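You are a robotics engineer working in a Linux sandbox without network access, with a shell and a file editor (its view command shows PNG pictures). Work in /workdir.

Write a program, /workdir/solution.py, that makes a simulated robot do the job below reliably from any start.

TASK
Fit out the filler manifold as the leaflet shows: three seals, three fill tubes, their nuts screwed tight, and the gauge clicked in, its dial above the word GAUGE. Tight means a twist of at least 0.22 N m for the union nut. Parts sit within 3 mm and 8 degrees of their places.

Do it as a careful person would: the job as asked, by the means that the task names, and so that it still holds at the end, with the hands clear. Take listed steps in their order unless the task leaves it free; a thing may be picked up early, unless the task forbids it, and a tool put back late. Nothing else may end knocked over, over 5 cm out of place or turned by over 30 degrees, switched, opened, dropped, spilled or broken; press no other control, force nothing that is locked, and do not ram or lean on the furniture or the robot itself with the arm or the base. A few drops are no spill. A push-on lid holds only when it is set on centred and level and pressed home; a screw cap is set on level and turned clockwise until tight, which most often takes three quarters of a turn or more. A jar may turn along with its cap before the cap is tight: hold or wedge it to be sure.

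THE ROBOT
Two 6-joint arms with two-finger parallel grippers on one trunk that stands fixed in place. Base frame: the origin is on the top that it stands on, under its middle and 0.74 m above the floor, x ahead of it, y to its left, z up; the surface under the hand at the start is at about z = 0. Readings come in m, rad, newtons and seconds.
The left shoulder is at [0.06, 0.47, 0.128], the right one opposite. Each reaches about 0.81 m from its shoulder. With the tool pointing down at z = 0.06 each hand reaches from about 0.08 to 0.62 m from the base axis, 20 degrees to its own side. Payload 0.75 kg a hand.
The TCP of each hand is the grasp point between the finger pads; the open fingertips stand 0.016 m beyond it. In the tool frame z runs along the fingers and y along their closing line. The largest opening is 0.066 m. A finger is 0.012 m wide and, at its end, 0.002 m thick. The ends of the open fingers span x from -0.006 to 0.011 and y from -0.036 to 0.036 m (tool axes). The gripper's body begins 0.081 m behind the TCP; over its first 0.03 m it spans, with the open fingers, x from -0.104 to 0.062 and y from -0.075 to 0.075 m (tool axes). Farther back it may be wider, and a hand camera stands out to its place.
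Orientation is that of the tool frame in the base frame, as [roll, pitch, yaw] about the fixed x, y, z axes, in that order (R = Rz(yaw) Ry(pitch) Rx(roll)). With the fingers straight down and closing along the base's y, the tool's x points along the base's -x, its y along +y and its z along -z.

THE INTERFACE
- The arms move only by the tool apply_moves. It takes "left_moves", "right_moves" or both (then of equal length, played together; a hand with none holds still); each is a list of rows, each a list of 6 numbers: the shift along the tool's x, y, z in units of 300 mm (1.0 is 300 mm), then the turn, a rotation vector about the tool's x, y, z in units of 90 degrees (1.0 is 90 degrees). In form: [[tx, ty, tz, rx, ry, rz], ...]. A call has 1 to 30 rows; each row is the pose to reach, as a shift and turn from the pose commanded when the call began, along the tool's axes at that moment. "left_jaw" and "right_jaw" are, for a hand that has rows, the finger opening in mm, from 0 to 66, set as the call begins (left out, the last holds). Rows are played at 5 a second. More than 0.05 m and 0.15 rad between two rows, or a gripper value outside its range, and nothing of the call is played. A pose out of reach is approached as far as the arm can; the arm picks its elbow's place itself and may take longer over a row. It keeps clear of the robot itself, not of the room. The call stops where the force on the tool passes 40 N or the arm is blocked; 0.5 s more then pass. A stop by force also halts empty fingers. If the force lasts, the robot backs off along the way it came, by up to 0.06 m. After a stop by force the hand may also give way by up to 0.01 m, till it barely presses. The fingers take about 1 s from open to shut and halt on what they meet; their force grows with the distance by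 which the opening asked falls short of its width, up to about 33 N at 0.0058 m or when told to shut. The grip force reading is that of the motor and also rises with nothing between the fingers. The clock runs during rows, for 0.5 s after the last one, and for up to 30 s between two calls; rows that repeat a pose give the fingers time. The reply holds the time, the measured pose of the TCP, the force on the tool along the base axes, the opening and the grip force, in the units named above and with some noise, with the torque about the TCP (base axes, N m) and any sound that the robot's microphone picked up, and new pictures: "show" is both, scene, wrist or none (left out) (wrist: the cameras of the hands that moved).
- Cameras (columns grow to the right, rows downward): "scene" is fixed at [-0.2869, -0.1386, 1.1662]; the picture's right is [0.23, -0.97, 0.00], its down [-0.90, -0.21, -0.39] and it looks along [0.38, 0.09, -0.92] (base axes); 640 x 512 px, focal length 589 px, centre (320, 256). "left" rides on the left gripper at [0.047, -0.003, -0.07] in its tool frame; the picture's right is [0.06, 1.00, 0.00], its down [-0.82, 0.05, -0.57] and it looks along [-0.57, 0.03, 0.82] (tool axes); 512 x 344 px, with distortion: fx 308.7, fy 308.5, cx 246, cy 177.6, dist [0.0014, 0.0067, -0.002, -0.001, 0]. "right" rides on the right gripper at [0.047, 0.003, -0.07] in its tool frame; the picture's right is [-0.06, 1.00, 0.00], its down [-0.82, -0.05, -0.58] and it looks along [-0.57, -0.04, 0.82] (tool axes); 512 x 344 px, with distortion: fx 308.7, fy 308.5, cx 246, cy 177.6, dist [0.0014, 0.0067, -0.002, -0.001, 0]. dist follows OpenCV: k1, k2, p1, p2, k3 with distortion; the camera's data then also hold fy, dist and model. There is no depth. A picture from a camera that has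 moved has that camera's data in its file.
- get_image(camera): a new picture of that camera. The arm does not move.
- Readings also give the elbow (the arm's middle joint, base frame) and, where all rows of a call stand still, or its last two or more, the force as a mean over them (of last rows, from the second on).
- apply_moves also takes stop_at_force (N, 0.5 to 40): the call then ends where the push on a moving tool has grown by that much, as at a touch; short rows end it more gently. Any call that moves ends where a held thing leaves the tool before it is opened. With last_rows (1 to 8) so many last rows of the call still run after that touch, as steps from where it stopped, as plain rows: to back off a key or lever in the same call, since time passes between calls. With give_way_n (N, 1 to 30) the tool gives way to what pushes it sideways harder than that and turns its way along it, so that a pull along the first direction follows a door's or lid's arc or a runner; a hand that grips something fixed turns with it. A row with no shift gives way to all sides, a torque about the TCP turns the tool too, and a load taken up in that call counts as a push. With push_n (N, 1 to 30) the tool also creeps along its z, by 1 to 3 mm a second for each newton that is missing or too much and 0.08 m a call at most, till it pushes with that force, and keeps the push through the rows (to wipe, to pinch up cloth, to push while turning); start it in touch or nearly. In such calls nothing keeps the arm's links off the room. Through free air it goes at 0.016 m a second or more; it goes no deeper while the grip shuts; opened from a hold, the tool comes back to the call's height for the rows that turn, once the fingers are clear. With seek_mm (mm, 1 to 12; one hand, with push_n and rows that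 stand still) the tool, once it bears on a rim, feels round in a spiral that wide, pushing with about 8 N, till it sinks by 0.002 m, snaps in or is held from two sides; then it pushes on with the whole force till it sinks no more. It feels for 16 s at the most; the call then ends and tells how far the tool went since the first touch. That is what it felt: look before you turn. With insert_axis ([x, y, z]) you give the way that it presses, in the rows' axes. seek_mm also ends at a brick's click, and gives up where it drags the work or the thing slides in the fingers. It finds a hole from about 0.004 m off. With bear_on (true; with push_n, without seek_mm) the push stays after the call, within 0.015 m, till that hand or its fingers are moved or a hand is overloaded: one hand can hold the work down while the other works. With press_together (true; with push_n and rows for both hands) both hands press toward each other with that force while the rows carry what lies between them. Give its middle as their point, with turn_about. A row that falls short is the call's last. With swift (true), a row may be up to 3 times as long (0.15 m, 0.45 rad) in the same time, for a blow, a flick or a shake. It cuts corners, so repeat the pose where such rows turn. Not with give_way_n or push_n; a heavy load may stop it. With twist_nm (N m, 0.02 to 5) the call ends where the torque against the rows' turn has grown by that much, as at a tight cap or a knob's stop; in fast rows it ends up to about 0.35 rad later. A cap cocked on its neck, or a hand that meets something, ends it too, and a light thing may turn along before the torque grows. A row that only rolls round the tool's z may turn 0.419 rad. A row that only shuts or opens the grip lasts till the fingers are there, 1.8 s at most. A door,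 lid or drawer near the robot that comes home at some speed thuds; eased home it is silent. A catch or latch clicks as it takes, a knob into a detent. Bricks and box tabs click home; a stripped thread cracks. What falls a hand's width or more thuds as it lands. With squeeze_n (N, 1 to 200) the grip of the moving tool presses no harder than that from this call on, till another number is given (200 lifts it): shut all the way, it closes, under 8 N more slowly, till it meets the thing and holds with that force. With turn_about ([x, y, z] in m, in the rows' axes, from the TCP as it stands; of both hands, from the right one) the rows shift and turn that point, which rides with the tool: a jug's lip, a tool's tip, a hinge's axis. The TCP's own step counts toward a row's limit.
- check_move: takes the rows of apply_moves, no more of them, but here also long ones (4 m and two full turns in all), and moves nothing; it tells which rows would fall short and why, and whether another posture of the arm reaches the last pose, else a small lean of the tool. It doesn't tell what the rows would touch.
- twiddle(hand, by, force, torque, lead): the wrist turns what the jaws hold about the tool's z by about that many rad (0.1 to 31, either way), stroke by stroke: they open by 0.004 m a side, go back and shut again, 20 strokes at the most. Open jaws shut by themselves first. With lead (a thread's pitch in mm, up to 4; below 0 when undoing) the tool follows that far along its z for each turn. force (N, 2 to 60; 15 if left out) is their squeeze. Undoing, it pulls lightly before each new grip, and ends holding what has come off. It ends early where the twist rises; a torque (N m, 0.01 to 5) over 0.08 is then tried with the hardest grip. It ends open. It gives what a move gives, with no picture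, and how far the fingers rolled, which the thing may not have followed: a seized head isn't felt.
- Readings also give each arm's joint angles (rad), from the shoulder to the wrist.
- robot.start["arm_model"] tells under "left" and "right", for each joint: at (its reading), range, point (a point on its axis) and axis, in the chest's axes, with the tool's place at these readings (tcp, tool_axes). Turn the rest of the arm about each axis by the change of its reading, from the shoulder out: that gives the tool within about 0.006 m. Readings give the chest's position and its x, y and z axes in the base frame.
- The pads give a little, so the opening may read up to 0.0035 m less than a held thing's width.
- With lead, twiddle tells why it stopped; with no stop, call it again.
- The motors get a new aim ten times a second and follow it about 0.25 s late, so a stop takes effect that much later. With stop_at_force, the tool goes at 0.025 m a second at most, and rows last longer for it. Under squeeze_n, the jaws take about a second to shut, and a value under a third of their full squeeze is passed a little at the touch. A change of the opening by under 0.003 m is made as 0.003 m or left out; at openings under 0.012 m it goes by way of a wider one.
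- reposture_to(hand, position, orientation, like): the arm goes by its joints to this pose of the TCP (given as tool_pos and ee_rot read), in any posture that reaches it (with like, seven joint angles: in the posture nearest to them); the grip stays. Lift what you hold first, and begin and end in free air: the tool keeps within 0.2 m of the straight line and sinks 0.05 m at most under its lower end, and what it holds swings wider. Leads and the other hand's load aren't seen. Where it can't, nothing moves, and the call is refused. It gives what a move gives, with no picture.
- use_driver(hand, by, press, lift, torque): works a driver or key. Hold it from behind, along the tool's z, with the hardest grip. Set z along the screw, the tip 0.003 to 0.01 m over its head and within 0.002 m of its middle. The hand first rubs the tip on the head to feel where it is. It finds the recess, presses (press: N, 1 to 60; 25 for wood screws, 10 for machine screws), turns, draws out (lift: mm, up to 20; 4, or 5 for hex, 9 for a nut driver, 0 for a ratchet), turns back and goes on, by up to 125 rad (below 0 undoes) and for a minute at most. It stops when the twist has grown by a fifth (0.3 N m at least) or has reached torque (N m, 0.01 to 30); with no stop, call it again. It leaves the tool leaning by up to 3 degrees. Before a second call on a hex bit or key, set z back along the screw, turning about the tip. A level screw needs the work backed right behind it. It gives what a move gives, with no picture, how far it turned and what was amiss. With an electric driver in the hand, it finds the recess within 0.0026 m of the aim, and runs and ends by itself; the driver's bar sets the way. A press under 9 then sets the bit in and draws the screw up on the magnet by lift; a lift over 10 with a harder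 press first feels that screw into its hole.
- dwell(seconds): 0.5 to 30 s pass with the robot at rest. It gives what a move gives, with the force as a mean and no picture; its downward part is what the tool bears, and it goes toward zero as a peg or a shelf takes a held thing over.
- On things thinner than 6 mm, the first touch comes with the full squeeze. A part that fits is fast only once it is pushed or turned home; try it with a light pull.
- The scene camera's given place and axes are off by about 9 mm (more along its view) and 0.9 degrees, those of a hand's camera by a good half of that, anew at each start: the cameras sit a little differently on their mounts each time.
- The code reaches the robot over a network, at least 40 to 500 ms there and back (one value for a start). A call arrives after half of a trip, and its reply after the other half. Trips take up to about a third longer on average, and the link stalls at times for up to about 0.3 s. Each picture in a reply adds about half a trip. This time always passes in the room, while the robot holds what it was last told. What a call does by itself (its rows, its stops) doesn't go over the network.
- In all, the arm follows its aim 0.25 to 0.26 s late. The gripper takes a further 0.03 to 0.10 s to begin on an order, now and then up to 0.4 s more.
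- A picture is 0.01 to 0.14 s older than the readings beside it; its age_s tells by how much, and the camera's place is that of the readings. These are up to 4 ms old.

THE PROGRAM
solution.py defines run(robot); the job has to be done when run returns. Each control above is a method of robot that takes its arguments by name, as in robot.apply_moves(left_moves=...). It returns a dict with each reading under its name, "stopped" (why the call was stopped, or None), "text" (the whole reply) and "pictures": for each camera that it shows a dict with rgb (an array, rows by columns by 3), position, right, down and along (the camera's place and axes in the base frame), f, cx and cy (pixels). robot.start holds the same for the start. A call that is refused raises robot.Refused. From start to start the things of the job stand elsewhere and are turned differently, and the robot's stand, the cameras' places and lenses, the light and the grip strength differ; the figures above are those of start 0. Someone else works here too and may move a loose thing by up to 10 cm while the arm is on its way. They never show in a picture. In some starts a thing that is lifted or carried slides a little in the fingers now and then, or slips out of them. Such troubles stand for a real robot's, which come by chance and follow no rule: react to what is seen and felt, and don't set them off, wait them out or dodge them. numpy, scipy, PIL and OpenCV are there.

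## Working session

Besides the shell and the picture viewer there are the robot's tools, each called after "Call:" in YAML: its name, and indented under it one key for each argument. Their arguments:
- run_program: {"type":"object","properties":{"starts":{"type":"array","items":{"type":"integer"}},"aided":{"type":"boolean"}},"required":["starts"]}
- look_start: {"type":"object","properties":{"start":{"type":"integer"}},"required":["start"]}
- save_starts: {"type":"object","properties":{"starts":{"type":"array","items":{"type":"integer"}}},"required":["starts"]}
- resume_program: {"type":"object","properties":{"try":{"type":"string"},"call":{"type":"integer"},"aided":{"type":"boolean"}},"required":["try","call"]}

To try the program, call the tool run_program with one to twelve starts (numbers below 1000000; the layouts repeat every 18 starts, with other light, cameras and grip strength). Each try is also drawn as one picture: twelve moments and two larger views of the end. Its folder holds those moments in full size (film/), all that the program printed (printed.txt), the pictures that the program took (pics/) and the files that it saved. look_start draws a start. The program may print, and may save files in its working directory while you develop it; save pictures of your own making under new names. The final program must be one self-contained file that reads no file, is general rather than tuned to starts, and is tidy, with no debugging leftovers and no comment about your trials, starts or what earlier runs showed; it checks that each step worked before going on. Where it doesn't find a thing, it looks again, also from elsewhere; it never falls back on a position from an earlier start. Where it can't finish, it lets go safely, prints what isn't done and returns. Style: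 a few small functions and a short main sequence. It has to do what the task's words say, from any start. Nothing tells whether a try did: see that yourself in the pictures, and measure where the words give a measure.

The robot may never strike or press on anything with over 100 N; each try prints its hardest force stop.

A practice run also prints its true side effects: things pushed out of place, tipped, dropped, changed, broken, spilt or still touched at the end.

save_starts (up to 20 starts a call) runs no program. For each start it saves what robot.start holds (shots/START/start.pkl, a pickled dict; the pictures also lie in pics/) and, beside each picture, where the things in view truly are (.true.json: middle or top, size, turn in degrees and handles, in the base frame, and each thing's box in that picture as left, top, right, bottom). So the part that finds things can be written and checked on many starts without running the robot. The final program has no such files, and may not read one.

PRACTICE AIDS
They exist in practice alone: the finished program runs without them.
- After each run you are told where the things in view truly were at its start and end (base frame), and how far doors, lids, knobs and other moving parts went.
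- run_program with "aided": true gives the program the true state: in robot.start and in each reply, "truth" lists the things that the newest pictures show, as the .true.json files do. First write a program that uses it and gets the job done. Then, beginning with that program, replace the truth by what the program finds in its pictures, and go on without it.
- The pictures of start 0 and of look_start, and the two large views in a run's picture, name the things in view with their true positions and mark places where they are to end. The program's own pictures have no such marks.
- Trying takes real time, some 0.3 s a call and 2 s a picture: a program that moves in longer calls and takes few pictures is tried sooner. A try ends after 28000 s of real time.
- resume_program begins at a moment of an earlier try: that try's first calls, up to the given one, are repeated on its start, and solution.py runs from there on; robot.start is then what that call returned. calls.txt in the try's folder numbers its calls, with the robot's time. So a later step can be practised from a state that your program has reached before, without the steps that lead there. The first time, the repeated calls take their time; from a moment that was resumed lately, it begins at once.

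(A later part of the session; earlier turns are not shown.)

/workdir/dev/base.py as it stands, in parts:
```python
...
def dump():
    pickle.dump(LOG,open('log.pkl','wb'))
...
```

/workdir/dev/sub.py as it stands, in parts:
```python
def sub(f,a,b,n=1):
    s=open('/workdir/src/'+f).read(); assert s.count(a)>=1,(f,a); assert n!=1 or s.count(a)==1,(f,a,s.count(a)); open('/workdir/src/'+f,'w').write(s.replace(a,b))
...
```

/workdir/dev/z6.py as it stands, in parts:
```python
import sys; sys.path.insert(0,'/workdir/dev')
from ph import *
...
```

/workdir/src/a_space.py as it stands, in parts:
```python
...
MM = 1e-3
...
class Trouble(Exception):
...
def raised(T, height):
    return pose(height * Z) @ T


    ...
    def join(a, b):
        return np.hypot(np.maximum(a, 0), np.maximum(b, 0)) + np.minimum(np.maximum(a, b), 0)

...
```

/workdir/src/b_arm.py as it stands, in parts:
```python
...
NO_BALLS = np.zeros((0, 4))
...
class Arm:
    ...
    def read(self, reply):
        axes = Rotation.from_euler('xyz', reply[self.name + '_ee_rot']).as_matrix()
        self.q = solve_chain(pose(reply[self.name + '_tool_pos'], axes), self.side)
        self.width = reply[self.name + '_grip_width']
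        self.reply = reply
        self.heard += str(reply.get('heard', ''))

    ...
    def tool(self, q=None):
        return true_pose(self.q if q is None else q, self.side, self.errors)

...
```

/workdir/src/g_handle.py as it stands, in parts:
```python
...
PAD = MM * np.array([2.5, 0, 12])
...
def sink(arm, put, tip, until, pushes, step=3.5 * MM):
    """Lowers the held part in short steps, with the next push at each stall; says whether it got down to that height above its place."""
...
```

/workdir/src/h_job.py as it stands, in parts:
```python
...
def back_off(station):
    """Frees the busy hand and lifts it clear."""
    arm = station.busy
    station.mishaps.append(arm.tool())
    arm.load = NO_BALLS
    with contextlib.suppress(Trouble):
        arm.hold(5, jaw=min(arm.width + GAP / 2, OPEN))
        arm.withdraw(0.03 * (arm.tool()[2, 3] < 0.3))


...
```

```bash
cd /workdir; cat src/g_handle.py
```

```text
# ---------------------------------------------------------------- planning a carry

# How a part is held: grips (cost, tool pose in its frame), turns that leave it alike, its width and squeeze,
# the point that enters a seat first, and balls (mm) that cover it.
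Hold = collections.namedtuple('Hold', 'grips spins width squeeze tip balls')
# Where a part goes: its poses there, how deep its tip goes in, how high the way in begins, and the fixture (edges, pose).
Seat = collections.namedtuple('Seat', 'poses depth over landmark')

PAD = MM * np.array([2.5, 0, 12])
FINGER_END = MM * np.array([(-6, 0, 16), (8.7, 0, 16)])
SPINS = pose(axes=rot(FULL_TURN[::2, None] * Z))
GAP = 0.016
HOVER = 0.04


def low_grip(pitch, lowest, yaw=0, pad=PAD):
    """The tool's pose on an upright round part: pads on its axis, fingertips down to the given height."""
    axes = tool_axes(yaw * DEG, pitch * DEG)
    return pose((lowest - ((FINGER_END - pad) @ axes[2]).min()) * Z - axes @ pad, axes)


def round_grips(pitches, lowest, extra_cost=0):
    """Fingers that lean far forward touch with one corner only, so they reach a little farther."""
    return [(abs(pitch) / 60 + extra_cost, low_grip(pitch, lowest, pad=PAD + 0.13 * MM * max(-pitch - 20, 0) * X)) for pitch in pitches]


GAUGE_TIP = MM * np.array([54, 0, 12])
ON_ITS_PLUG = pose(axes=rot(Y * np.pi / 2)) @ pose(-GAUGE_TIP)
GAUGE_BALLS = [(0, 0, 12, 27), (32, 0, 12, 10), (48, 0, 12, 6)]

PITCHES = (0, 12, -12, 24, -24, 34, -34, -44, -51)
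# A nut that lies on its side or upside down is taken round its middle, from any direction.
NUT_GRIPS = [*round_grips(PITCHES, 4 * MM), *round_grips(PITCHES, 11 * MM, 0.3),
             *[(1.2 + abs(pitch) / 300, pose(0.012 * Z, tool_axes(0, pitch * DEG)) @ pose(-PAD))
               for pitch in (46, 57, 68, 90, 125, 135, 143, 180, -90, -125, -135, -143)]]
# The gauge is taken by its rim, from its back or from its dial, or by its faces.
RIM_GRIPS = [(abs(pitch - 20) / 150 + abs(skew) / 80 + back / 600, side @ low_grip(pitch, 3.5 * MM, skew + back + 180 * (pitch < 0), PAD - 7 * MM * Z))
             for pitch in (17, 24, 11, 30, 36, 0, -20, -30, -38, -46) for skew in (0, 18, -18, 36, -36) for back in (0, 180)
             for side in (pose(), pose(0.024 * Z, rot(np.pi * X)))]
FACE_GRIPS = [(abs(pitch + 38) / 60, inv(ON_ITS_PLUG) @ pose(0.054 * Z, tool_axes(yaw * DEG, pitch * DEG)) @ pose(-PAD + 7 * MM * Z))
              for pitch in (-38, -30, -46) for yaw in (90, -90)]

SEAL_HOLD = Hold(round_grips(PITCHES, 3 * MM) + round_grips((46, 57), 3 * MM, 1),
                 np.vstack([SPINS, pose(0.01 * Z, rot(np.pi * X)) @ SPINS]), 0.024, 6, 0 * Z, [(0, 0, 5, 12)])
SEAL_ON_PORT_HOLD = SEAL_HOLD._replace(grips=round_grips(PITCHES, 5.5 * MM))
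NUT_HOLD = Hold(NUT_GRIPS, SPINS, 0.04, 20, 0.02 * Z, [(0, 0, 15, 20)])
TUBE_HOLD = Hold([(abs(pitch - 64) / 60, low_grip(pitch, 0.1425)) for pitch in (64, 57, 71, 78)], SPINS, 0.012, 200, 0 * Z,
                 [(0, 0, z, 7) for z in range(5, 140, 15)])
GAUGE_BY_RIM = Hold(RIM_GRIPS, pose()[None], 0.05, 200, GAUGE_TIP, GAUGE_BALLS)
GAUGE_BY_FACES = Hold(FACE_GRIPS, pose()[None], 0.024, 200, GAUGE_TIP, GAUGE_BALLS)


def from_above(tools):
    return tools[..., 2, 2] < -0.15


def merit(station, arm, tools, top, width, but):
    """How good each tool pose is for going straight up to a height and down: free of things and within reach."""
    tips = np.vstack([FINGER_END + way * width / 2 * Y for way in (1, -1)])
    worst = np.where(from_above(tools) & (apply(tools, tips)[..., 2].min(-1) > -2.5 * MM), 0, -np.inf)
    table, *solids = station.solids(arm, but, other_arm=False)
    for height in (0, top, top / 2):
        if np.isinf(worst).all():
            break
        q = arm.joints(raised(tools, height))
        body = (apply(raised(tools, height), HAND_BALLS[:, :3])[..., 2] - HAND_BALLS[:, 3]).min(-1)
        score = 2 * np.minimum(arm.slack(q) - 0.25, 0) + 1.5 * np.minimum(q[:, 2] - 0.95, 0) - 2 * np.abs(tools[:, 2, 1])
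        ok = (arm.slack(q) > 0.02) & np.isfinite(worst)
        room = np.minimum(arm.clearance(q[ok], solids + placed(pose(-0.015 * Z), [table]), width, NO_BALLS), body[ok])
        score[ok] += np.where(room > 0.003, 60 * np.minimum(room - 0.015, 0), -np.inf)
        worst = np.where(ok, np.minimum(worst, score), -np.inf)
    for T in station.mishaps:
        worst -= 0.5 * np.exp(-(norm(turn_of(inv(T) @ tools)) / 0.4) ** 2) * (norm(tools[:, :2, 3] - T[:2, 3]) < 0.03)
    return worst


def rise_of(part):
    return max(part.seat.over if part.seat else 0, HOVER)


def carries(station, part, hold, sources, seat):
    """For each arm and grip, the merits of taking the part at each source pose to each pose of the seat."""
    width = min(hold.width + GAP, OPEN)
    for arm, (cost, grip) in itertools.product(station.arms, hold.grips):
        first = merit(station, arm, sources @ grip, rise_of(part), width, part)
        if np.isfinite(first.max()):
            second = merit(station, arm, seat.poses @ grip, max(seat.over, HOVER), width, part)
            way = norm(arm.joints(sources @ grip)[:, None] - arm.joints(seat.poses @ grip))
            yield arm, grip, first[:, None] + second - cost - 0.04 * way


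def plan_carry(station, parts, hold, seat):
    """The best choice of part, arm, grip and pose in the seat; the part's frame is spun to suit the grip."""
    best, plan = -np.inf, None
    for part in parts:
        for arm, grip, merits in carries(station, part, hold, part.pose @ hold.spins, seat):
            i, j = np.unravel_index(np.argmax(merits), merits.shape)
            if merits[i, j] > best:
                best, plan = merits[i, j], (part, arm, grip, part.pose @ hold.spins[i], seat.poses[j])
    if plan is None:
        return None
    part, arm, grip, part.pose, goal = plan
    note('plan', part.model.name, best, arm.name, 'pitch', np.arcsin((part.pose @ grip)[2, 0]) / DEG, arm.joints(part.pose @ grip), arm.joints(goal @ grip))
    return part, arm, grip, goal


def good_sources(station, part, hold, poses, seat):
    """Those of the poses, which lie alike, from which the part could best be taken to the seat."""
    grips = [(cost, grip) for cost, grip in hold.grips if (poses[0] @ grip)[2, 2] < -0.6 and from_above(seat.poses[0] @ grip)]
    plain = hold._replace(grips=sorted(grips, key=lambda grip: grip[0])[:8])
    merits = np.max([np.full(len(poses), -np.inf)] + [merits.max(1) for _, _, merits in carries(station, part, plain, poses, seat)], 0)
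    best = np.argsort(-merits)[:40]
    return poses[best[merits[best] > merits[best[0]] - 0.4]]


def halfway_seats(station, part, hold, seat):
    """For each way of lying, free places on the bench from which the part could be taken to the seat."""
    for lie in LIES[part.model.name]:
        poses = station.manifold @ flat_pose(*RANDOM.uniform([-0.16, -0.42, -np.pi], [0.18, 0.3, np.pi], (900, 3)).T) @ lie.rest
        balls = MM * np.array(hold.balls)
        gaps = distance(apply(poses, balls[:, :3]), station.solids(station.left, part, False)[1:]) - balls[:, 3]
        poses = good_sources(station, part, hold, poses[gaps.min(1) > 0.02 + hold.width / 2], seat)
        if len(poses):
            yield Seat((poses[:, None] @ hold.spins[::3]).reshape(-1, 4, 4), 0, HOVER, None)


# ---------------------------------------------------------------- carrying

HOPS = np.vstack([0 * X, 0 * X, circle((0, 0, 0), 2.2, 5)[[0, 2, 4, 1, 3]]])
WIGGLE = 1.5 * MM * np.array([X, Y, -X, -Y, 0 * X])


def look_again(station, part, hold, view):
    """Corrects a part's place from a close view, and gives how far it was off; a part that is gone is forgotten."""
    lie = lie_of(part.model, part.pose)
    spread = np.minimum(lie.spread, [3 * MM, 3 * MM, (1.2 if part.model is GAUGE else 0.3) * MM, 0.01, 0.01, 1] if part.seat else 1)
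    T, share = fit_part([view], lie, part.pose, np.minimum(spread, [1, 1, 1, 0.003, 0.003, 1]))
    for looser in (spread, spread * [2.5, 2.5, 1, 1, 1, 1]):
        if share < 0.75:
            other, better = fit_part([view], lie, part.pose, looser)
            T, share = (other, better) if better > share + 0.14 else (T, share)
    plain = lie is part.model and not part.seat
    note('again', part.model.name, share, view.agreement(lie.marks, T).mean() if plain else 1, to_twist(inv(part.pose) @ T) / MM)
    if share < (0.5 if plain else 0.35) or plain and view.agreement(lie.marks, T).mean() < 0.45:
        station.parts.remove(part)
        station.lost = part.middle()
        note_parts(station, view)
        raise Trouble(f'the {part.model.name} is not where it was')
    moved, part.pose = norm(middle(lie, T) - part.middle()), T
    return moved


def holds(arm, hold):
    return -0.006 < arm.width - hold.width < 0.004


def drift(station, views, seat):
    """How far from its known place the hand camera sees the seat."""
    if seat.landmark is None:
        return 0 * X
    edges, T = seat.landmark
    mouth = inv(T) @ pose(seat.poses[0, :3, 3] + seat.depth * Z)
    others = [solid for part in station.parts if norm(part.pose[:3, 3] - T[:3, 3]) > 5 * MM for solid in part.solids()]
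    seen, share, _ = fit_edges([(view.without(others), edges) for view in views], T, [0.8 * MM, 0.8 * MM, 0.15 * MM] + [0.003] * 3, (4, 3, 2.5), mouth)
    shift = (seen @ mouth - T @ mouth)[:3, 3]
    note('drift', share, shift / MM)
    return shift * (share > 0.55 and norm(shift) < 2 * MM)


def sink(arm, put, tip, until, pushes, step=3.5 * MM):
    """Lowers the held part in short steps, with the next push at each stall; says whether it got down to that height above its place."""
    stalls = 0
    while stalls < len(pushes) and (height := arm.miss(put, tip)[2]) > until:
        arm.nudge(raised(put, height - step), tip, push=pushes[stalls])
        stalls = stalls + 1 if arm.miss(put, tip)[2] > height - step / 4 else 0
        note('  sink', arm.miss(put, tip) / MM, arm.reply[arm.name + '_ft_force'])
    return stalls < len(pushes)


class Carry:
    """One arm's hold on one part; held is the part's pose in the tool's frame, and taken what that was at first."""

    def __init__(self, station, arm, part, hold):
        self.station, self.arm, self.part, self.hold = station, arm, part, hold
        self.opening = min(hold.width + GAP, OPEN)
        self.held = self.taken = None

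    def take(self, grip):
        station, arm, part = self.station, self.arm, self.part
        station.take_turn(arm)
        for _ in range(3):
            view = station.look(arm, arm.joints(raised(part.pose @ grip, HOVER)), jaw=self.opening)
            if look_again(station, part, self.hold, view) < 0.006:
                break
        note_parts(station, view)
        if np.isinf(merit(station, arm, part.pose @ grip[None], rise_of(part), self.opening, part)[0]):
            raise Trouble(f'something is in the way of the {part.model.name}')
        arm.glide(raised(part.pose @ grip, 0.02), rest=2, show='wrist')
        look_again(station, part, self.hold, arm.view())
        arm.glide(raised(part.pose @ grip, 0.006))
        arm.settle(part.pose @ grip, PAD, 0.8 * MM, 5)
        arm.relax(8, jaw=0, squeeze_n=self.hold.squeeze)
        note('shut', arm.width, arm.miss(part.pose @ grip, PAD) / MM)
        if not holds(arm, self.hold):
            arm.hold(6, jaw=self.opening)
            raise Trouble(f'the fingers missed the {part.model.name}')
        # The pads centre and square the part; only what lies in their plane stays as it was.
        off = to_twist(pose(-PAD) @ inv(arm.tool()) @ part.pose @ grip @ pose(PAD)) * [1, 0, 1, 0, 1, 0]
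        self.held = self.taken = pose(PAD) @ from_twist(off) @ pose(-PAD) @ inv(grip)
        self.bear()
        station.parts.remove(part)

    def lift(self, height):
        """Straight up: clear of where the part was, and on to the height at which it travels if the arm can."""
        arm, start = self.arm, self.arm.tool()
        path = arm.line(start, raised(start, max(height - self.part.pose[2, 3], rise_of(self.part))), 0.012)
        needed = arm.tool(path)[:, 2, 3] < start[2, 3] + rise_of(self.part) + 0.006
        free = (arm.slack(path) > 0.02) & (arm.clearance(path, self.station.solids(arm)) > 0.005)
        arm.follow(path[np.logical_and.accumulate(needed | free)], show='wrist')
        before = self.held
        self.measure(lie_of(self.part.model, self.part.pose).edges)
        if not self.slid(before, 3 * MM, 4 * DEG):
            self.held = before

    def slid(self, before, shift, turn):
        slide = to_twist(pose(-PAD) @ self.held @ inv(before) @ pose(PAD))
        return norm(slide[:3]) > shift or norm(slide[3:]) > turn

    def measure(self, edges):
        """Finds the part's pose in the tool's frame from the newest picture, searching wider until the fit is good enough."""
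        arm, model, held, view, best = self.arm, self.part.model, self.held, self.arm.view(), 0.33
        if not holds(arm, self.hold):
            raise Trouble(f'the {model.name} slipped out')
        for origin, slide, sunk, enough in ((held, 0.6, 0, 1), *[(self.taken, 0.6, sunk, 0.9) for sunk in (0, 3, 6, 9)],
                                            (held, 1, 0, 0.85), (held, 2, 5, 0.85), (held, 2, 16, 0.5), (held, 2, 28, 0.5)):
            if best < enough:
                start, spread = raised(arm.tool() @ origin, -sunk * MM), [3 * MM * slide, 0.7 * MM, 3 * MM * slide, 0.012, 0.05 * slide, 0.012]
                T, share, _ = fit_edges([(view, edges)], start, spread, (8, 4, 2.5), inv(origin) @ pose(PAD), wide=slide >= 1)
                swing = norm((T - start)[:3] @ np.r_[self.hold.tip, 1])
                if share > best + 0.05 + 9 * swing and norm(middle(model, T) - middle(model, start)) < 0.011:
                    self.held, best = inv(arm.tool()) @ T, share
        note('in hand', [round(float(best), 2)], to_twist(pose(-PAD) @ self.held @ inv(held) @ pose(PAD)) / MM, 'w', arm.width, 'TRUE', true_in_hand(arm, self.part, self.held), keep(arm, self.part, held))
        self.bear()
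        return view.without(placed(arm.tool() @ self.held, model.solids))

    def bear(self):
        balls = MM * np.array(self.hold.balls)
        self.arm.load = np.c_[apply(self.held, balls[:, :3]), balls[:, 3]]

    def sight_tip(self, over):
        """Measures a held tube beside its seat, where its far end shows against the bare bench."""
        station, arm = self.station, self.arm
        tools = pose(np.vstack([circle((0, 0, 0), radius, 12) for radius in (50, 70, 90, 120)])) @ over
        eyes, stem = (tools @ arm.eye)[:, None, :3, 3], apply(tools @ self.held, np.outer([0, 0.035, 0.07], Z))
        behind = np.hstack([stem + share * (stem - eyes) * stem[..., 2:] / (eyes - stem)[..., 2:] for share in np.linspace(0, 1, 12)])
        q, solids = arm.joints(tools), station.solids(arm)
        bare = np.minimum(distance(behind, solids[1:]).min(1), 0.03)
        good = (arm.slack(q) > 0.03) & (arm.clearance(q, solids) > 0.012)
        station.look(arm, q[np.argmax(np.where(good, 100 * bare - norm(q - arm.joints(over)), -np.inf))])
        return self.measure(whole_tube_edges)

    def aim(self, seat, goal):
        """Brings the part over the seat and measures both, anew if it has slid; gives the tool's pose at which it would be home."""
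        station, arm, long = self.station, self.arm, self.hold is TUBE_HOLD and seat.depth > 0
        for _ in range(3):
            views = [self.sight_tip(raised(goal @ inv(self.held), seat.over))] if long else []
            before = self.held
            station.look(arm, arm.joints(raised(goal @ inv(self.held), seat.over)))
            views.append(self.measure(lie_of(self.part.model, goal).edges))
            if not (self.slid(before, MM, DEG) if long else self.slid(before, 2 * MM, 2.5 * DEG)):
                break
        if long and not self.slid(before, 3 * MM, 4 * DEG):
            self.held = before
        return pose(drift(station, views, seat)) @ goal @ inv(self.held)

    def set_in(self, seat, goal):
        """Lowers the part into the seat, trying round about where it lands on the rim; gives the tool's pose at home."""
        arm = self.arm
        for hop in HOPS:
            put = pose(hop) @ self.aim(seat, goal)
            tip = apply(self.held, self.hold.tip[None])[0]
            arm.glide(raised(put, seat.depth + 8 * MM))
            arm.settle(raised(put, seat.depth + 3.5 * MM), tip, 0.6 * MM, 6)
            if not seat.depth:
                arm.nudge(raised(put, -2 * MM), tip, push=2)
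                for way in WIGGLE if seat.landmark else ():
                    arm.nudge(pose(way) @ raised(put, arm.miss(put, tip)[2]), tip, push=0.7)
                return put
            if sink(arm, put, tip, seat.depth - 8 * MM, (0, 0.3, 1)):
                break
            note('landed on the rim', hop / MM)
            arm.withdraw(0.012)
        else:
            raise Trouble(f'the {self.part.model.name} did not go in')
        for height in np.arange(seat.depth - 0.02, 0.005, -0.02):
            arm.glide(raised(put, height), step=0.005, push=0)
            note('  down', arm.miss(put, tip) / MM, arm.reply[arm.name + '_ft_force'])
            if not sink(arm, put, tip, height + 0.006, (1, 2, 4)):
                break
        else:
            sink(arm, put, tip, 0.006, (0, 1, 2, 4))
            sink(arm, put, tip, -1 * MM, (0.5, 1.5))
        note('down', arm.miss(put, tip) / MM)
        if arm.miss(put, tip)[2] > 0.007:
            raise Trouble(f'the {self.part.model.name} stuck on its way in')
        return put

    def let_go(self):
        self.station.parts.append(self.part)
        self.arm.load = NO_BALLS
        self.arm.relax()
        self.arm.hold(5, jaw=min(self.hold.width + GAP * 0.75, OPEN))
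        self.arm.withdraw(HOVER - 0.005, rest=2, show='wrist')

    def give_up(self, seat, goal):
        """Returns the part to where it was taken; one that has slipped out is expected in the seat that it was over."""
        station, arm, part = self.station, self.arm, self.part
        arm.hold(4, show='wrist')
        arm.view()
        now = arm.tool() @ self.held
        station.lost = middle(part.model, now)
        if holds(arm, self.hold):
            station.mishaps.append(arm.tool())
            height = max(part.pose[2, 3] + rise_of(part), goal[2, 3] + seat.over)
            arm.withdraw(max(height - now[2, 3], 0), step=0.006)
            self.set_in(part.seat or Seat(part.pose[None], 0, HOVER, None), part.pose)
            return self.let_go()
        if seat.landmark and norm(station.lost[:2] - middle(part.model, goal)[:2]) < 0.025:
            part.pose, part.seat = goal, seat
        if part.seat and norm((station.lost - part.middle())[:2]) < 0.025:
            station.parts.append(part)


def carry(station, parts, hold, seat, finish=None):
    """Takes one of the parts to the seat, and gives it and the arm, which ends just above it; what has latched stays in."""
    plan = plan_carry(station, parts, hold, seat)
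    if plan is None:
        for part in parts:
            part.doubtful = part.seat is None
        raise Trouble(f'no arm can carry the {parts[0].model.name}')
    part, arm, grip, goal = plan
    job = Carry(station, arm, part, hold)
    job.take(grip)
    arm.heard = ''
    try:
        job.lift(goal[2, 3] + seat.over)
        put = job.set_in(seat, goal)
        if finish:
            finish(arm, put)
    except FAULTS:
        note('carry trouble', traceback.format_exc()[-100:].replace('\n', ' '), arm.width)
        if not (finish and arm.clicked()):
            job.give_up(seat, goal)
            raise
    part.pose, part.seat = goal, seat if seat.landmark else None
    job.let_go()
    return part, arm


def bring(station, parts, hold, seat, finish=None):
    """Carries a part to the seat, by way of a free place on the bench where no grip serves for the whole way."""
    if plan_carry(station, parts, hold, seat) is None:
        for halfway in halfway_seats(station, parts[0], hold, seat):
            if plan_carry(station, parts, hold, halfway):
                parts = [carry(station, parts, hold, halfway)[0]]
                break
    return carry(station, parts, hold, seat, finish)
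```

```bash
cd /workdir; cp -r src dev/src_before_wrap; cat dev/sub.py; python3 - <<'E'
import sys; sys.path.insert(0,'/workdir/dev')
from sub import *
sub('h_job.py','''    """Frees the busy hand and lifts it clear."""
    arm = station.busy
    station.mishaps.append(arm.tool())
    arm.load = NO_BALLS
''','''    """Frees the busy hand and lifts it clear; what it still holds is first lowered until it rests on something."""
    arm = station.busy
    station.mishaps.append(arm.tool())
    if len(arm.load) and arm.width > 5 * MM:
        with contextlib.suppress(Trouble):
            sink(arm, raised(arm.tool(), -arm.tool()[2, 3]), PAD, 0.012, (0, 0.5))
    arm.load = NO_BALLS
''')
E
cat > dev/wrap.py <<'E'
"""Wraps long code lines of the src files inside brackets; the AST has to stay the same."""
import ast, io, sys, tokenize, glob, re
LIM=120
def breaks(text, row):
    stack=[]; out=[]; prev=None; lam=[]
    for t in tokenize.generate_tokens(io.StringIO(text).readline):
        if t.start[0]>row: break
        if t.start[0]==row and stack and prev and prev.end[0]==row and t.type not in (tokenize.NL,tokenize.NEWLINE,tokenize.COMMENT):
            col=stack[-1]
            binary = prev.end[1]<t.start[1] and (prev.type in (tokenize.NUMBER,tokenize.STRING) or prev.string in ')]' or (prev.type==tokenize.NAME and prev.string not in ('for','in','if','else','and','or','not')))
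            kind=None
            if t.string=='for': kind=0
            elif t.string in('if','else'): kind=0.4
            elif t.string in('and','or'): kind=0.6
            elif prev.string==',' and not (lam and lam[-1]==len(stack)): kind=0.5
            elif t.string in('+','-','&') and binary: kind=0.9
            elif t.string in('*','@','/') and binary: kind=1.4
            if kind is not None: out.append((len(stack),kind,t.start[1],col))
        if t.type==tokenize.NAME and t.string=='for': lam.append(len(stack))
        if t.type==tokenize.NAME and t.string=='in' and lam and lam[-1]==len(stack): lam.pop()
        if t.type==tokenize.OP:
            if t.string in '([{': stack.append(t.end[1])
            elif t.string in ')]}': stack.pop()
        if t.type==tokenize.NL and prev and prev.string in '([{' and stack:
            nxt=text.splitlines()[t.start[0]]; stack[-1]=len(nxt)-len(nxt.lstrip())
        prev=t
    return out
for f in sorted(glob.glob('/workdir/src/*.py')):
    text=open(f).read(); tree=ast.dump(ast.parse(text)); row=0
    while row<len(text.splitlines()):
        lines=text.split('\n'); L=lines[row]; row+=1
        if len(L)<=LIM or re.match(r' *(note|checkpoint)\(',L): continue
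        c=[(d*1.5+k-0.002*at+0.02*max(col-50,0)+0.06*max(12-(len(L)-at),0),at,col) for d,k,at,col in breaks(text,row) if at-1<=LIM and col+len(L)-at<=LIM]
        if not c: print('MANUAL',f[13:],row,L); continue
        _,at,col=min(c)
        lines[row-1:row]=[L[:at].rstrip(),' '*col+L[at:]]
        if len(sys.argv)>1 and sys.argv[1]=='v': print(lines[row-1]);print(lines[row])
        text='\n'.join(lines)
    assert ast.dump(ast.parse(text))==tree
    if len(sys.argv)>1 and sys.argv[1]=='w': open(f,'w').write(text)
E
python3 dev/wrap.py | cut -c1-220
```

```text
def sub(f,a,b,n=1):
    s=open('/workdir/src/'+f).read(); assert s.count(a)>=1,(f,a); assert n!=1 or s.count(a)==1,(f,a,s.count(a)); open('/workdir/src/'+f,'w').write(s.replace(a,b))
def cut(f,a,b,new):
    """replace from the text a up to (not including) the text b"""
    s=open('/workdir/src/'+f).read(); assert s.count(a)==1,(f,a,s.count(a)); i=s.index(a); j=len(s) if b is None else s.index(b,i+1); open('/workdir/src/'+f,'w').write(s[:i]+new+s[j:])
MANUAL c_vision.py 231     """Distinct poses on the bench at which a model's marks agree with the picture, best first; its first marks weed out most."""
MANUAL d_models.py 170     """A model as it lies in another way: turned, with its middle at a height in mm, and with marks round that middle."""
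MANUAL g_handle.py 6 # Where a part goes: its poses there, how deep its tip goes in, how high the way in begins, and the fixture (edges, pose).
MANUAL g_handle.py 182     """Lowers the held part in short steps, with the next push at each stall; says whether it got down to that height above its place."""
MANUAL g_handle.py 241         """Finds the part's pose in the tool's frame from the newest picture, searching wider until the fit is good enough."""
MANUAL g_handle.py 278         """Brings the part over the seat and measures both, anew if it has slid; gives the tool's pose at which it would be home."""
MANUAL g_handle.py 292         """Lowers the part into the seat, trying round about where it lands on the rim; gives the tool's pose at home."""
MANUAL g_handle.py 350     """Takes one of the parts to the seat, and gives it and the arm, which ends just above it; what has latched stays in."""
MANUAL h_job.py 10     """The part of a kind that is at the place already, or else all that are not fitted yet; lost ones are searched for."""
MANUAL h_job.py 104     """Runs the nut down most of its thread with a light grip, then on in small steps with a firm one until it is tight."""
MANUAL h_job.py 167     """Clicks the gauge in with its dial to the front; where the arm can, it first stands it up to take it from above."""
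```

```bash
cd /workdir; python3 dev/wrap.py v | grep -v ^MANUAL | cut -c1-125
```

```text
        nodes = RANDOM.dirichlet([0.4, 0.4, 0.2, 0.2],
                                 500) @ anchors + RANDOM.normal(0, spread, (500, 6)) * RANDOM.random((500, 1))
                [table * ramp(shade, 0.35, 0.55), plain * ramp(shade, 1.15, 1.5), dark, blue, brass,
                 plain * ramp(shade, 0.8, 1.15),
                outlines.append(corners[cv2.convexHull(np.float32(corners[:, :2] / corners[:, 2:]),
                                                       returnPoints=False)[:, 0]])
            across, along = pixels[rows,
                                   None] + steps[:, None] * normals[rows, None], normals[rows, None, ::-1] * [1, -1]
    spots = np.interp((np.arange(count) + 0.5) / count * lengths.sum(), np.r_[0, np.cumsum(lengths)],
                      np.arange(len(hull) + 1))
    return np.c_[points[hull[side]] + (spots - side)[:, None] * sides[side], sides[side] / norm(sides[side])[:, None],
                 np.full(count, channel)]
                               + 0.3 * x[..., 6:] * (edges[:, 6] != ANY) for view, edges, found, normals in matches],
                              -1)
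        support = sum(edge_support(view, model(view.eye_in(moved(x))), moved(x), moved(trials))
                      for view, model in sights)
    rod((0, 135, 123), (0, 152, 123), 13), rod((0, 152, 123), (0, 158, 123), 26),
    rod((0, -145, 137), (0, -145, 160), 10.8),
    *[outline_edge([(-25.1, y + w, 115.3), (-25.1, y - w, 115.3), (-25.1, y - w, 126.8), (-25.1, y + w, 126.8)],
                   RED, (4, 2))
                                               rod((60, y, 0), (60, y, 170), 70),
                                               box((-160, 60), (y - 85, y + 85), (0, 90)))]]
                       level_outline((-88, 88), (-18, 18), 50.3, RED, (20, 6))]), RACK_SOLIDS), RACK_SOLIDS,
             0.005, HALF_TURN)
    visible(np.vstack([level_outline((-34.5, 34.5), (-34.5, 34.5), 4.7, RED, [8]),
                       ring_edge((0, 0, 30.6), 5.3, GREY, 8, hole=True)]),
    marks(LIGHT, MM * grid([6], [70, -70, 140, -140, 200, -200], [10])),
    marks(TABLE, MM * grid([-14], [140, -140, 200, -200], [0])),
            lambda eye: np.vstack([ring_edge((0, 0, 24), 19.4, RED, 32),
                                   near_side(ring_edge((0, 0, 24), 7, RED, 20, hole=True), eye)]),
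    hidden = distance(eye + (low[:, :3] - eye) * ((eye[2] - 0.1375) / (eye[2] - low[:, 2:3])),
                      TUBE_SOLIDS[1:]) < 0.7 * MM
                (apply(ALONG_STEM, np.vstack([circle((0, 0, z), 9.8, 6) for z in (23, 39.7)])[:, [1, 0, 2]]),
                 YELLOWISH, 30),
    pieces = [(lathe((5, 0), (6, 5), (6, 136)), 44), (lathe((12, 136), (12, 139)), 36),
              (lathe((6, 139), (6, 164), (5.2, 165)), 20)]
                         marks(BLUE, MM * grid([0, 3, -3], [0], [23])),
                         marks(BLUE, MM * grid([3, -3], [9, -9], [16])))],
                       marks(TABLE, circle((0, 0, 12), 36, 7)), marks(PALE, circle((0, 0, 24), 18, 8)),
                       marks(PLAIN, circle((0, 0, 22), 8, 4))),
            lying(NUT, rot(90 * DEG * Y), 20, HALF_TURN[::3], nut_side_edges,
                  marks(PALE, MM * grid([0, 8, -8], [0], [34])),
                         marks(PALE, MM * np.array([(55, 0, 14), (0, 0, 12), (-65, 0, 9)])),
                   marks(TABLE, MM * grid([0], [15, -15], [10])),
                         marks(PALE,
                               MM * np.array([(75, 0, 15), (30, 0, 13), (-30, 0, 11), (55, 9, 14), (55, -9, 14)])),
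                         marks(TABLE, MM * grid([-60, 30, 75], [16, -16], [10])),
                   marks(TABLE, MM * grid([-93, 93], [0], [10])))],
    'gauge': [GAUGE, lying(GAUGE, rot(np.pi * X), 12, FULL_TURN, gauge_edges, GAUGE.marks[:2],
                           marks(LIGHT, circle((0, 0, 23), 15, 8)), GAUGE.marks[10:]),
                      marks(PLAIN, MM * grid([-17, 0, 15], [-7, 7], [36])),
                      marks(TABLE, MM * grid([-10, 45], [-24, 24], [12])))
    return fit_edges([(view, model.edges) for view in views], T, spread, reaches,
                     inv(T) @ pose(middle(model, T)), wide)[:2]
    T, share, covariance = fit_edges([(view, manifold_edges)], slides[np.argmax(edge_support(view, across, T, slides))],
                                     spread, (6, 4, 2.5))
    for x, y, yaw in ((0, 0.04, 60), (-0.09, 0.04, 70), (0, -0.06, 80), (0.08, 0.08, 50), (-0.02, 0.13, 40),
                      (0.04, -0.12, 70)):
        middle = (np.array([0.17, 0.02, 0]) if station.manifold is None
                  else station.manifold[:3, 3]) + (x, y * arm.side - 0.07, 0.14)
        options = viewpoints(arm, station.solids(arm), [middle], (0.33, 0.3),
                             -arm.side * DEG * (yaw + np.array([0, 15, -15, 30, -30])), DEG * np.array([45, 35, 55]))
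    slopes = [to_twist(base @ true_pose(q, arm.side, arm.errors + step)) / 0.01
              for step in 0.01 * np.diag(ERROR_SPREAD)]
        station.fixtures = placed(station.manifold, [box((-900, 900), (-900, 900), (0, floor)),
                                                     box((170, 900), (-900, 900), (0, 270)), WALL])
        q = viewpoints(arm, station.solids(arm), targets, (0.17, 0.22, 0.3), np.arange(0, 360, 25) * DEG,
                       np.array([-10, 5, 20, 40, 60]) * DEG)
        T, share, covariance = fit_edges(good, guesses[best], [0.012, 0.012, MM, 1e-4, 1e-4, 0.04],
                                         (8, 4, 2.5), wide=True)
    choices = [(arm, viewpoints(arm, station.solids(arm, other_arm=False), [place], (0.19, 0.25), FULL_TURN[::4],
                                DEG * np.array([-10, 10, 30, 50]), 0.015))
        turned = [pose(middle(model, T) * [2, 2, 0]) @ flat_pose(0, 0, np.pi) @ T
                  for T in guesses[:1] if len(lie.yaws) > 1]
            T = fit_part(views, lie, guess, [4 * MM, 4 * MM, MM + 0.02 * lean, lean, lean, 2 * lie.spread[5]],
                         (8, 5, 3))[0]
    if score > 0.58 and distance(middle(part.model, T),
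                                 [solid for other in station.parts for solid in other.solids()]) > 0:
            options = viewpoints(arm, station.solids(arm, other_arm=False), targets, (0.33, 0.42), FULL_TURN[::6],
                                 np.array([0, 25, 45]) * DEG)
    station.parts = [Part(TUBE, T, Seat(T @ SPINS, 0.045, 0.065, (RACK.edges, station.rack)))
                     for T in station.rack @ pose(RACK_HOLES)]
    return [(abs(pitch) / 60 + extra_cost, low_grip(pitch, lowest, pad=PAD + 0.13 * MM * max(-pitch - 20, 0) * X))
            for pitch in pitches]
RIM_GRIPS = [(abs(pitch - 20) / 150 + abs(skew) / 80 + back / 600,
              side @ low_grip(pitch, 3.5 * MM, skew + back + 180 * (pitch < 0), PAD - 7 * MM * Z))
             for pitch in (17, 24, 11, 30, 36, 0, -20, -30, -38, -46) for skew in (0, 18, -18, 36, -36)
             for back in (0, 180)
FACE_GRIPS = [(abs(pitch + 38) / 60,
               inv(ON_ITS_PLUG) @ pose(0.054 * Z, tool_axes(yaw * DEG, pitch * DEG)) @ pose(-PAD + 7 * MM * Z))
TUBE_HOLD = Hold([(abs(pitch - 64) / 60, low_grip(pitch, 0.1425)) for pitch in (64, 57, 71, 78)], SPINS,
                 0.012, 200, 0 * Z,
        score = 2 * np.minimum(arm.slack(q) - 0.25,
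                               0) + 1.5 * np.minimum(q[:, 2] - 0.95, 0) - 2 * np.abs(tools[:, 2, 1])
    grips = [(cost, grip)
             for cost, grip in hold.grips if (poses[0] @ grip)[2, 2] < -0.6 and from_above(seat.poses[0] @ grip)]
    merits = np.max([np.full(len(poses), -np.inf)]
                    + [merits.max(1) for _, _, merits in carries(station, part, plain, poses, seat)], 0)
        poses = station.manifold @ flat_pose(*RANDOM.uniform([-0.16, -0.42, -np.pi], [0.18, 0.3, np.pi],
                                                             (900, 3)).T) @ lie.rest
    spread = np.minimum(lie.spread, [3 * MM, 3 * MM, (1.2 if part.model is GAUGE else 0.3) * MM, 0.01, 0.01, 1]
                        if part.seat else 1)
    seen, share, _ = fit_edges([(view.without(others), edges) for view in views], T,
                               [0.8 * MM, 0.8 * MM, 0.15 * MM] + [0.003] * 3, (4, 3, 2.5), mouth)
                                            (held, 1, 0, 0.85), (held, 2, 5, 0.85), (held, 2, 16, 0.5),
                                            (held, 2, 28, 0.5)):
                start, spread = raised(arm.tool() @ origin, -sunk * MM), [3 * MM * slide, 0.7 * MM, 3 * MM * slide,
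                                                                          0.012, 0.05 * slide, 0.012]
                T, share, _ = fit_edges([(view, edges)], start, spread, (8, 4, 2.5), inv(origin) @ pose(PAD),
                                        wide=slide >= 1)
        behind = np.hstack([stem + share * (stem - eyes) * stem[..., 2:] / (eyes - stem)[..., 2:]
                            for share in np.linspace(0, 1, 12)])
    options = viewpoints(arm, station.solids(arm), [goal[:3, 3]], [0.14], FULL_TURN[::3],
                         np.array([-15, 0, 15, 30]) * DEG, 0.015)
    seal.pose, share, _ = fit_edges([(view, seal_top_edges) for view in views], goal, [3 * MM] * 3 + [0.15, 0.15, 1e-4],
                                    (10, 6, 4, 2.5), pose(5 * MM * Z))
    seat = port_seat(station, port, -0.1265, 0.1345,
                     0.147)._replace(landmark=(seal_top_edges, station.manifold @ pose(port - 2 * MM * Z)))
    nut = min((part for part in station.parts if part.model is NUT),
              key=lambda part: norm(part.pose[:3, 3] - apply(station.manifold, port[None])))
    return Seat((station.manifold @ pose(SOCKET - 0.0135 * Z) @ ON_ITS_PLUG)[None], 0.0135, HOVER,
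                (manifold_edges, station.manifold))
    return Seat(good_sources(station, gauge, GAUGE_BY_FACES, poses, socket_seat(station)), 0.015, HOVER,
                (STAND.edges, station.stand))
         *[(f'{what} the nut of head {k + 1}', step, PORTS[k]) for k in (0, 2, 1)
           for what, step in (('setting', fit_nut), ('tightening', tighten_nut))],
```

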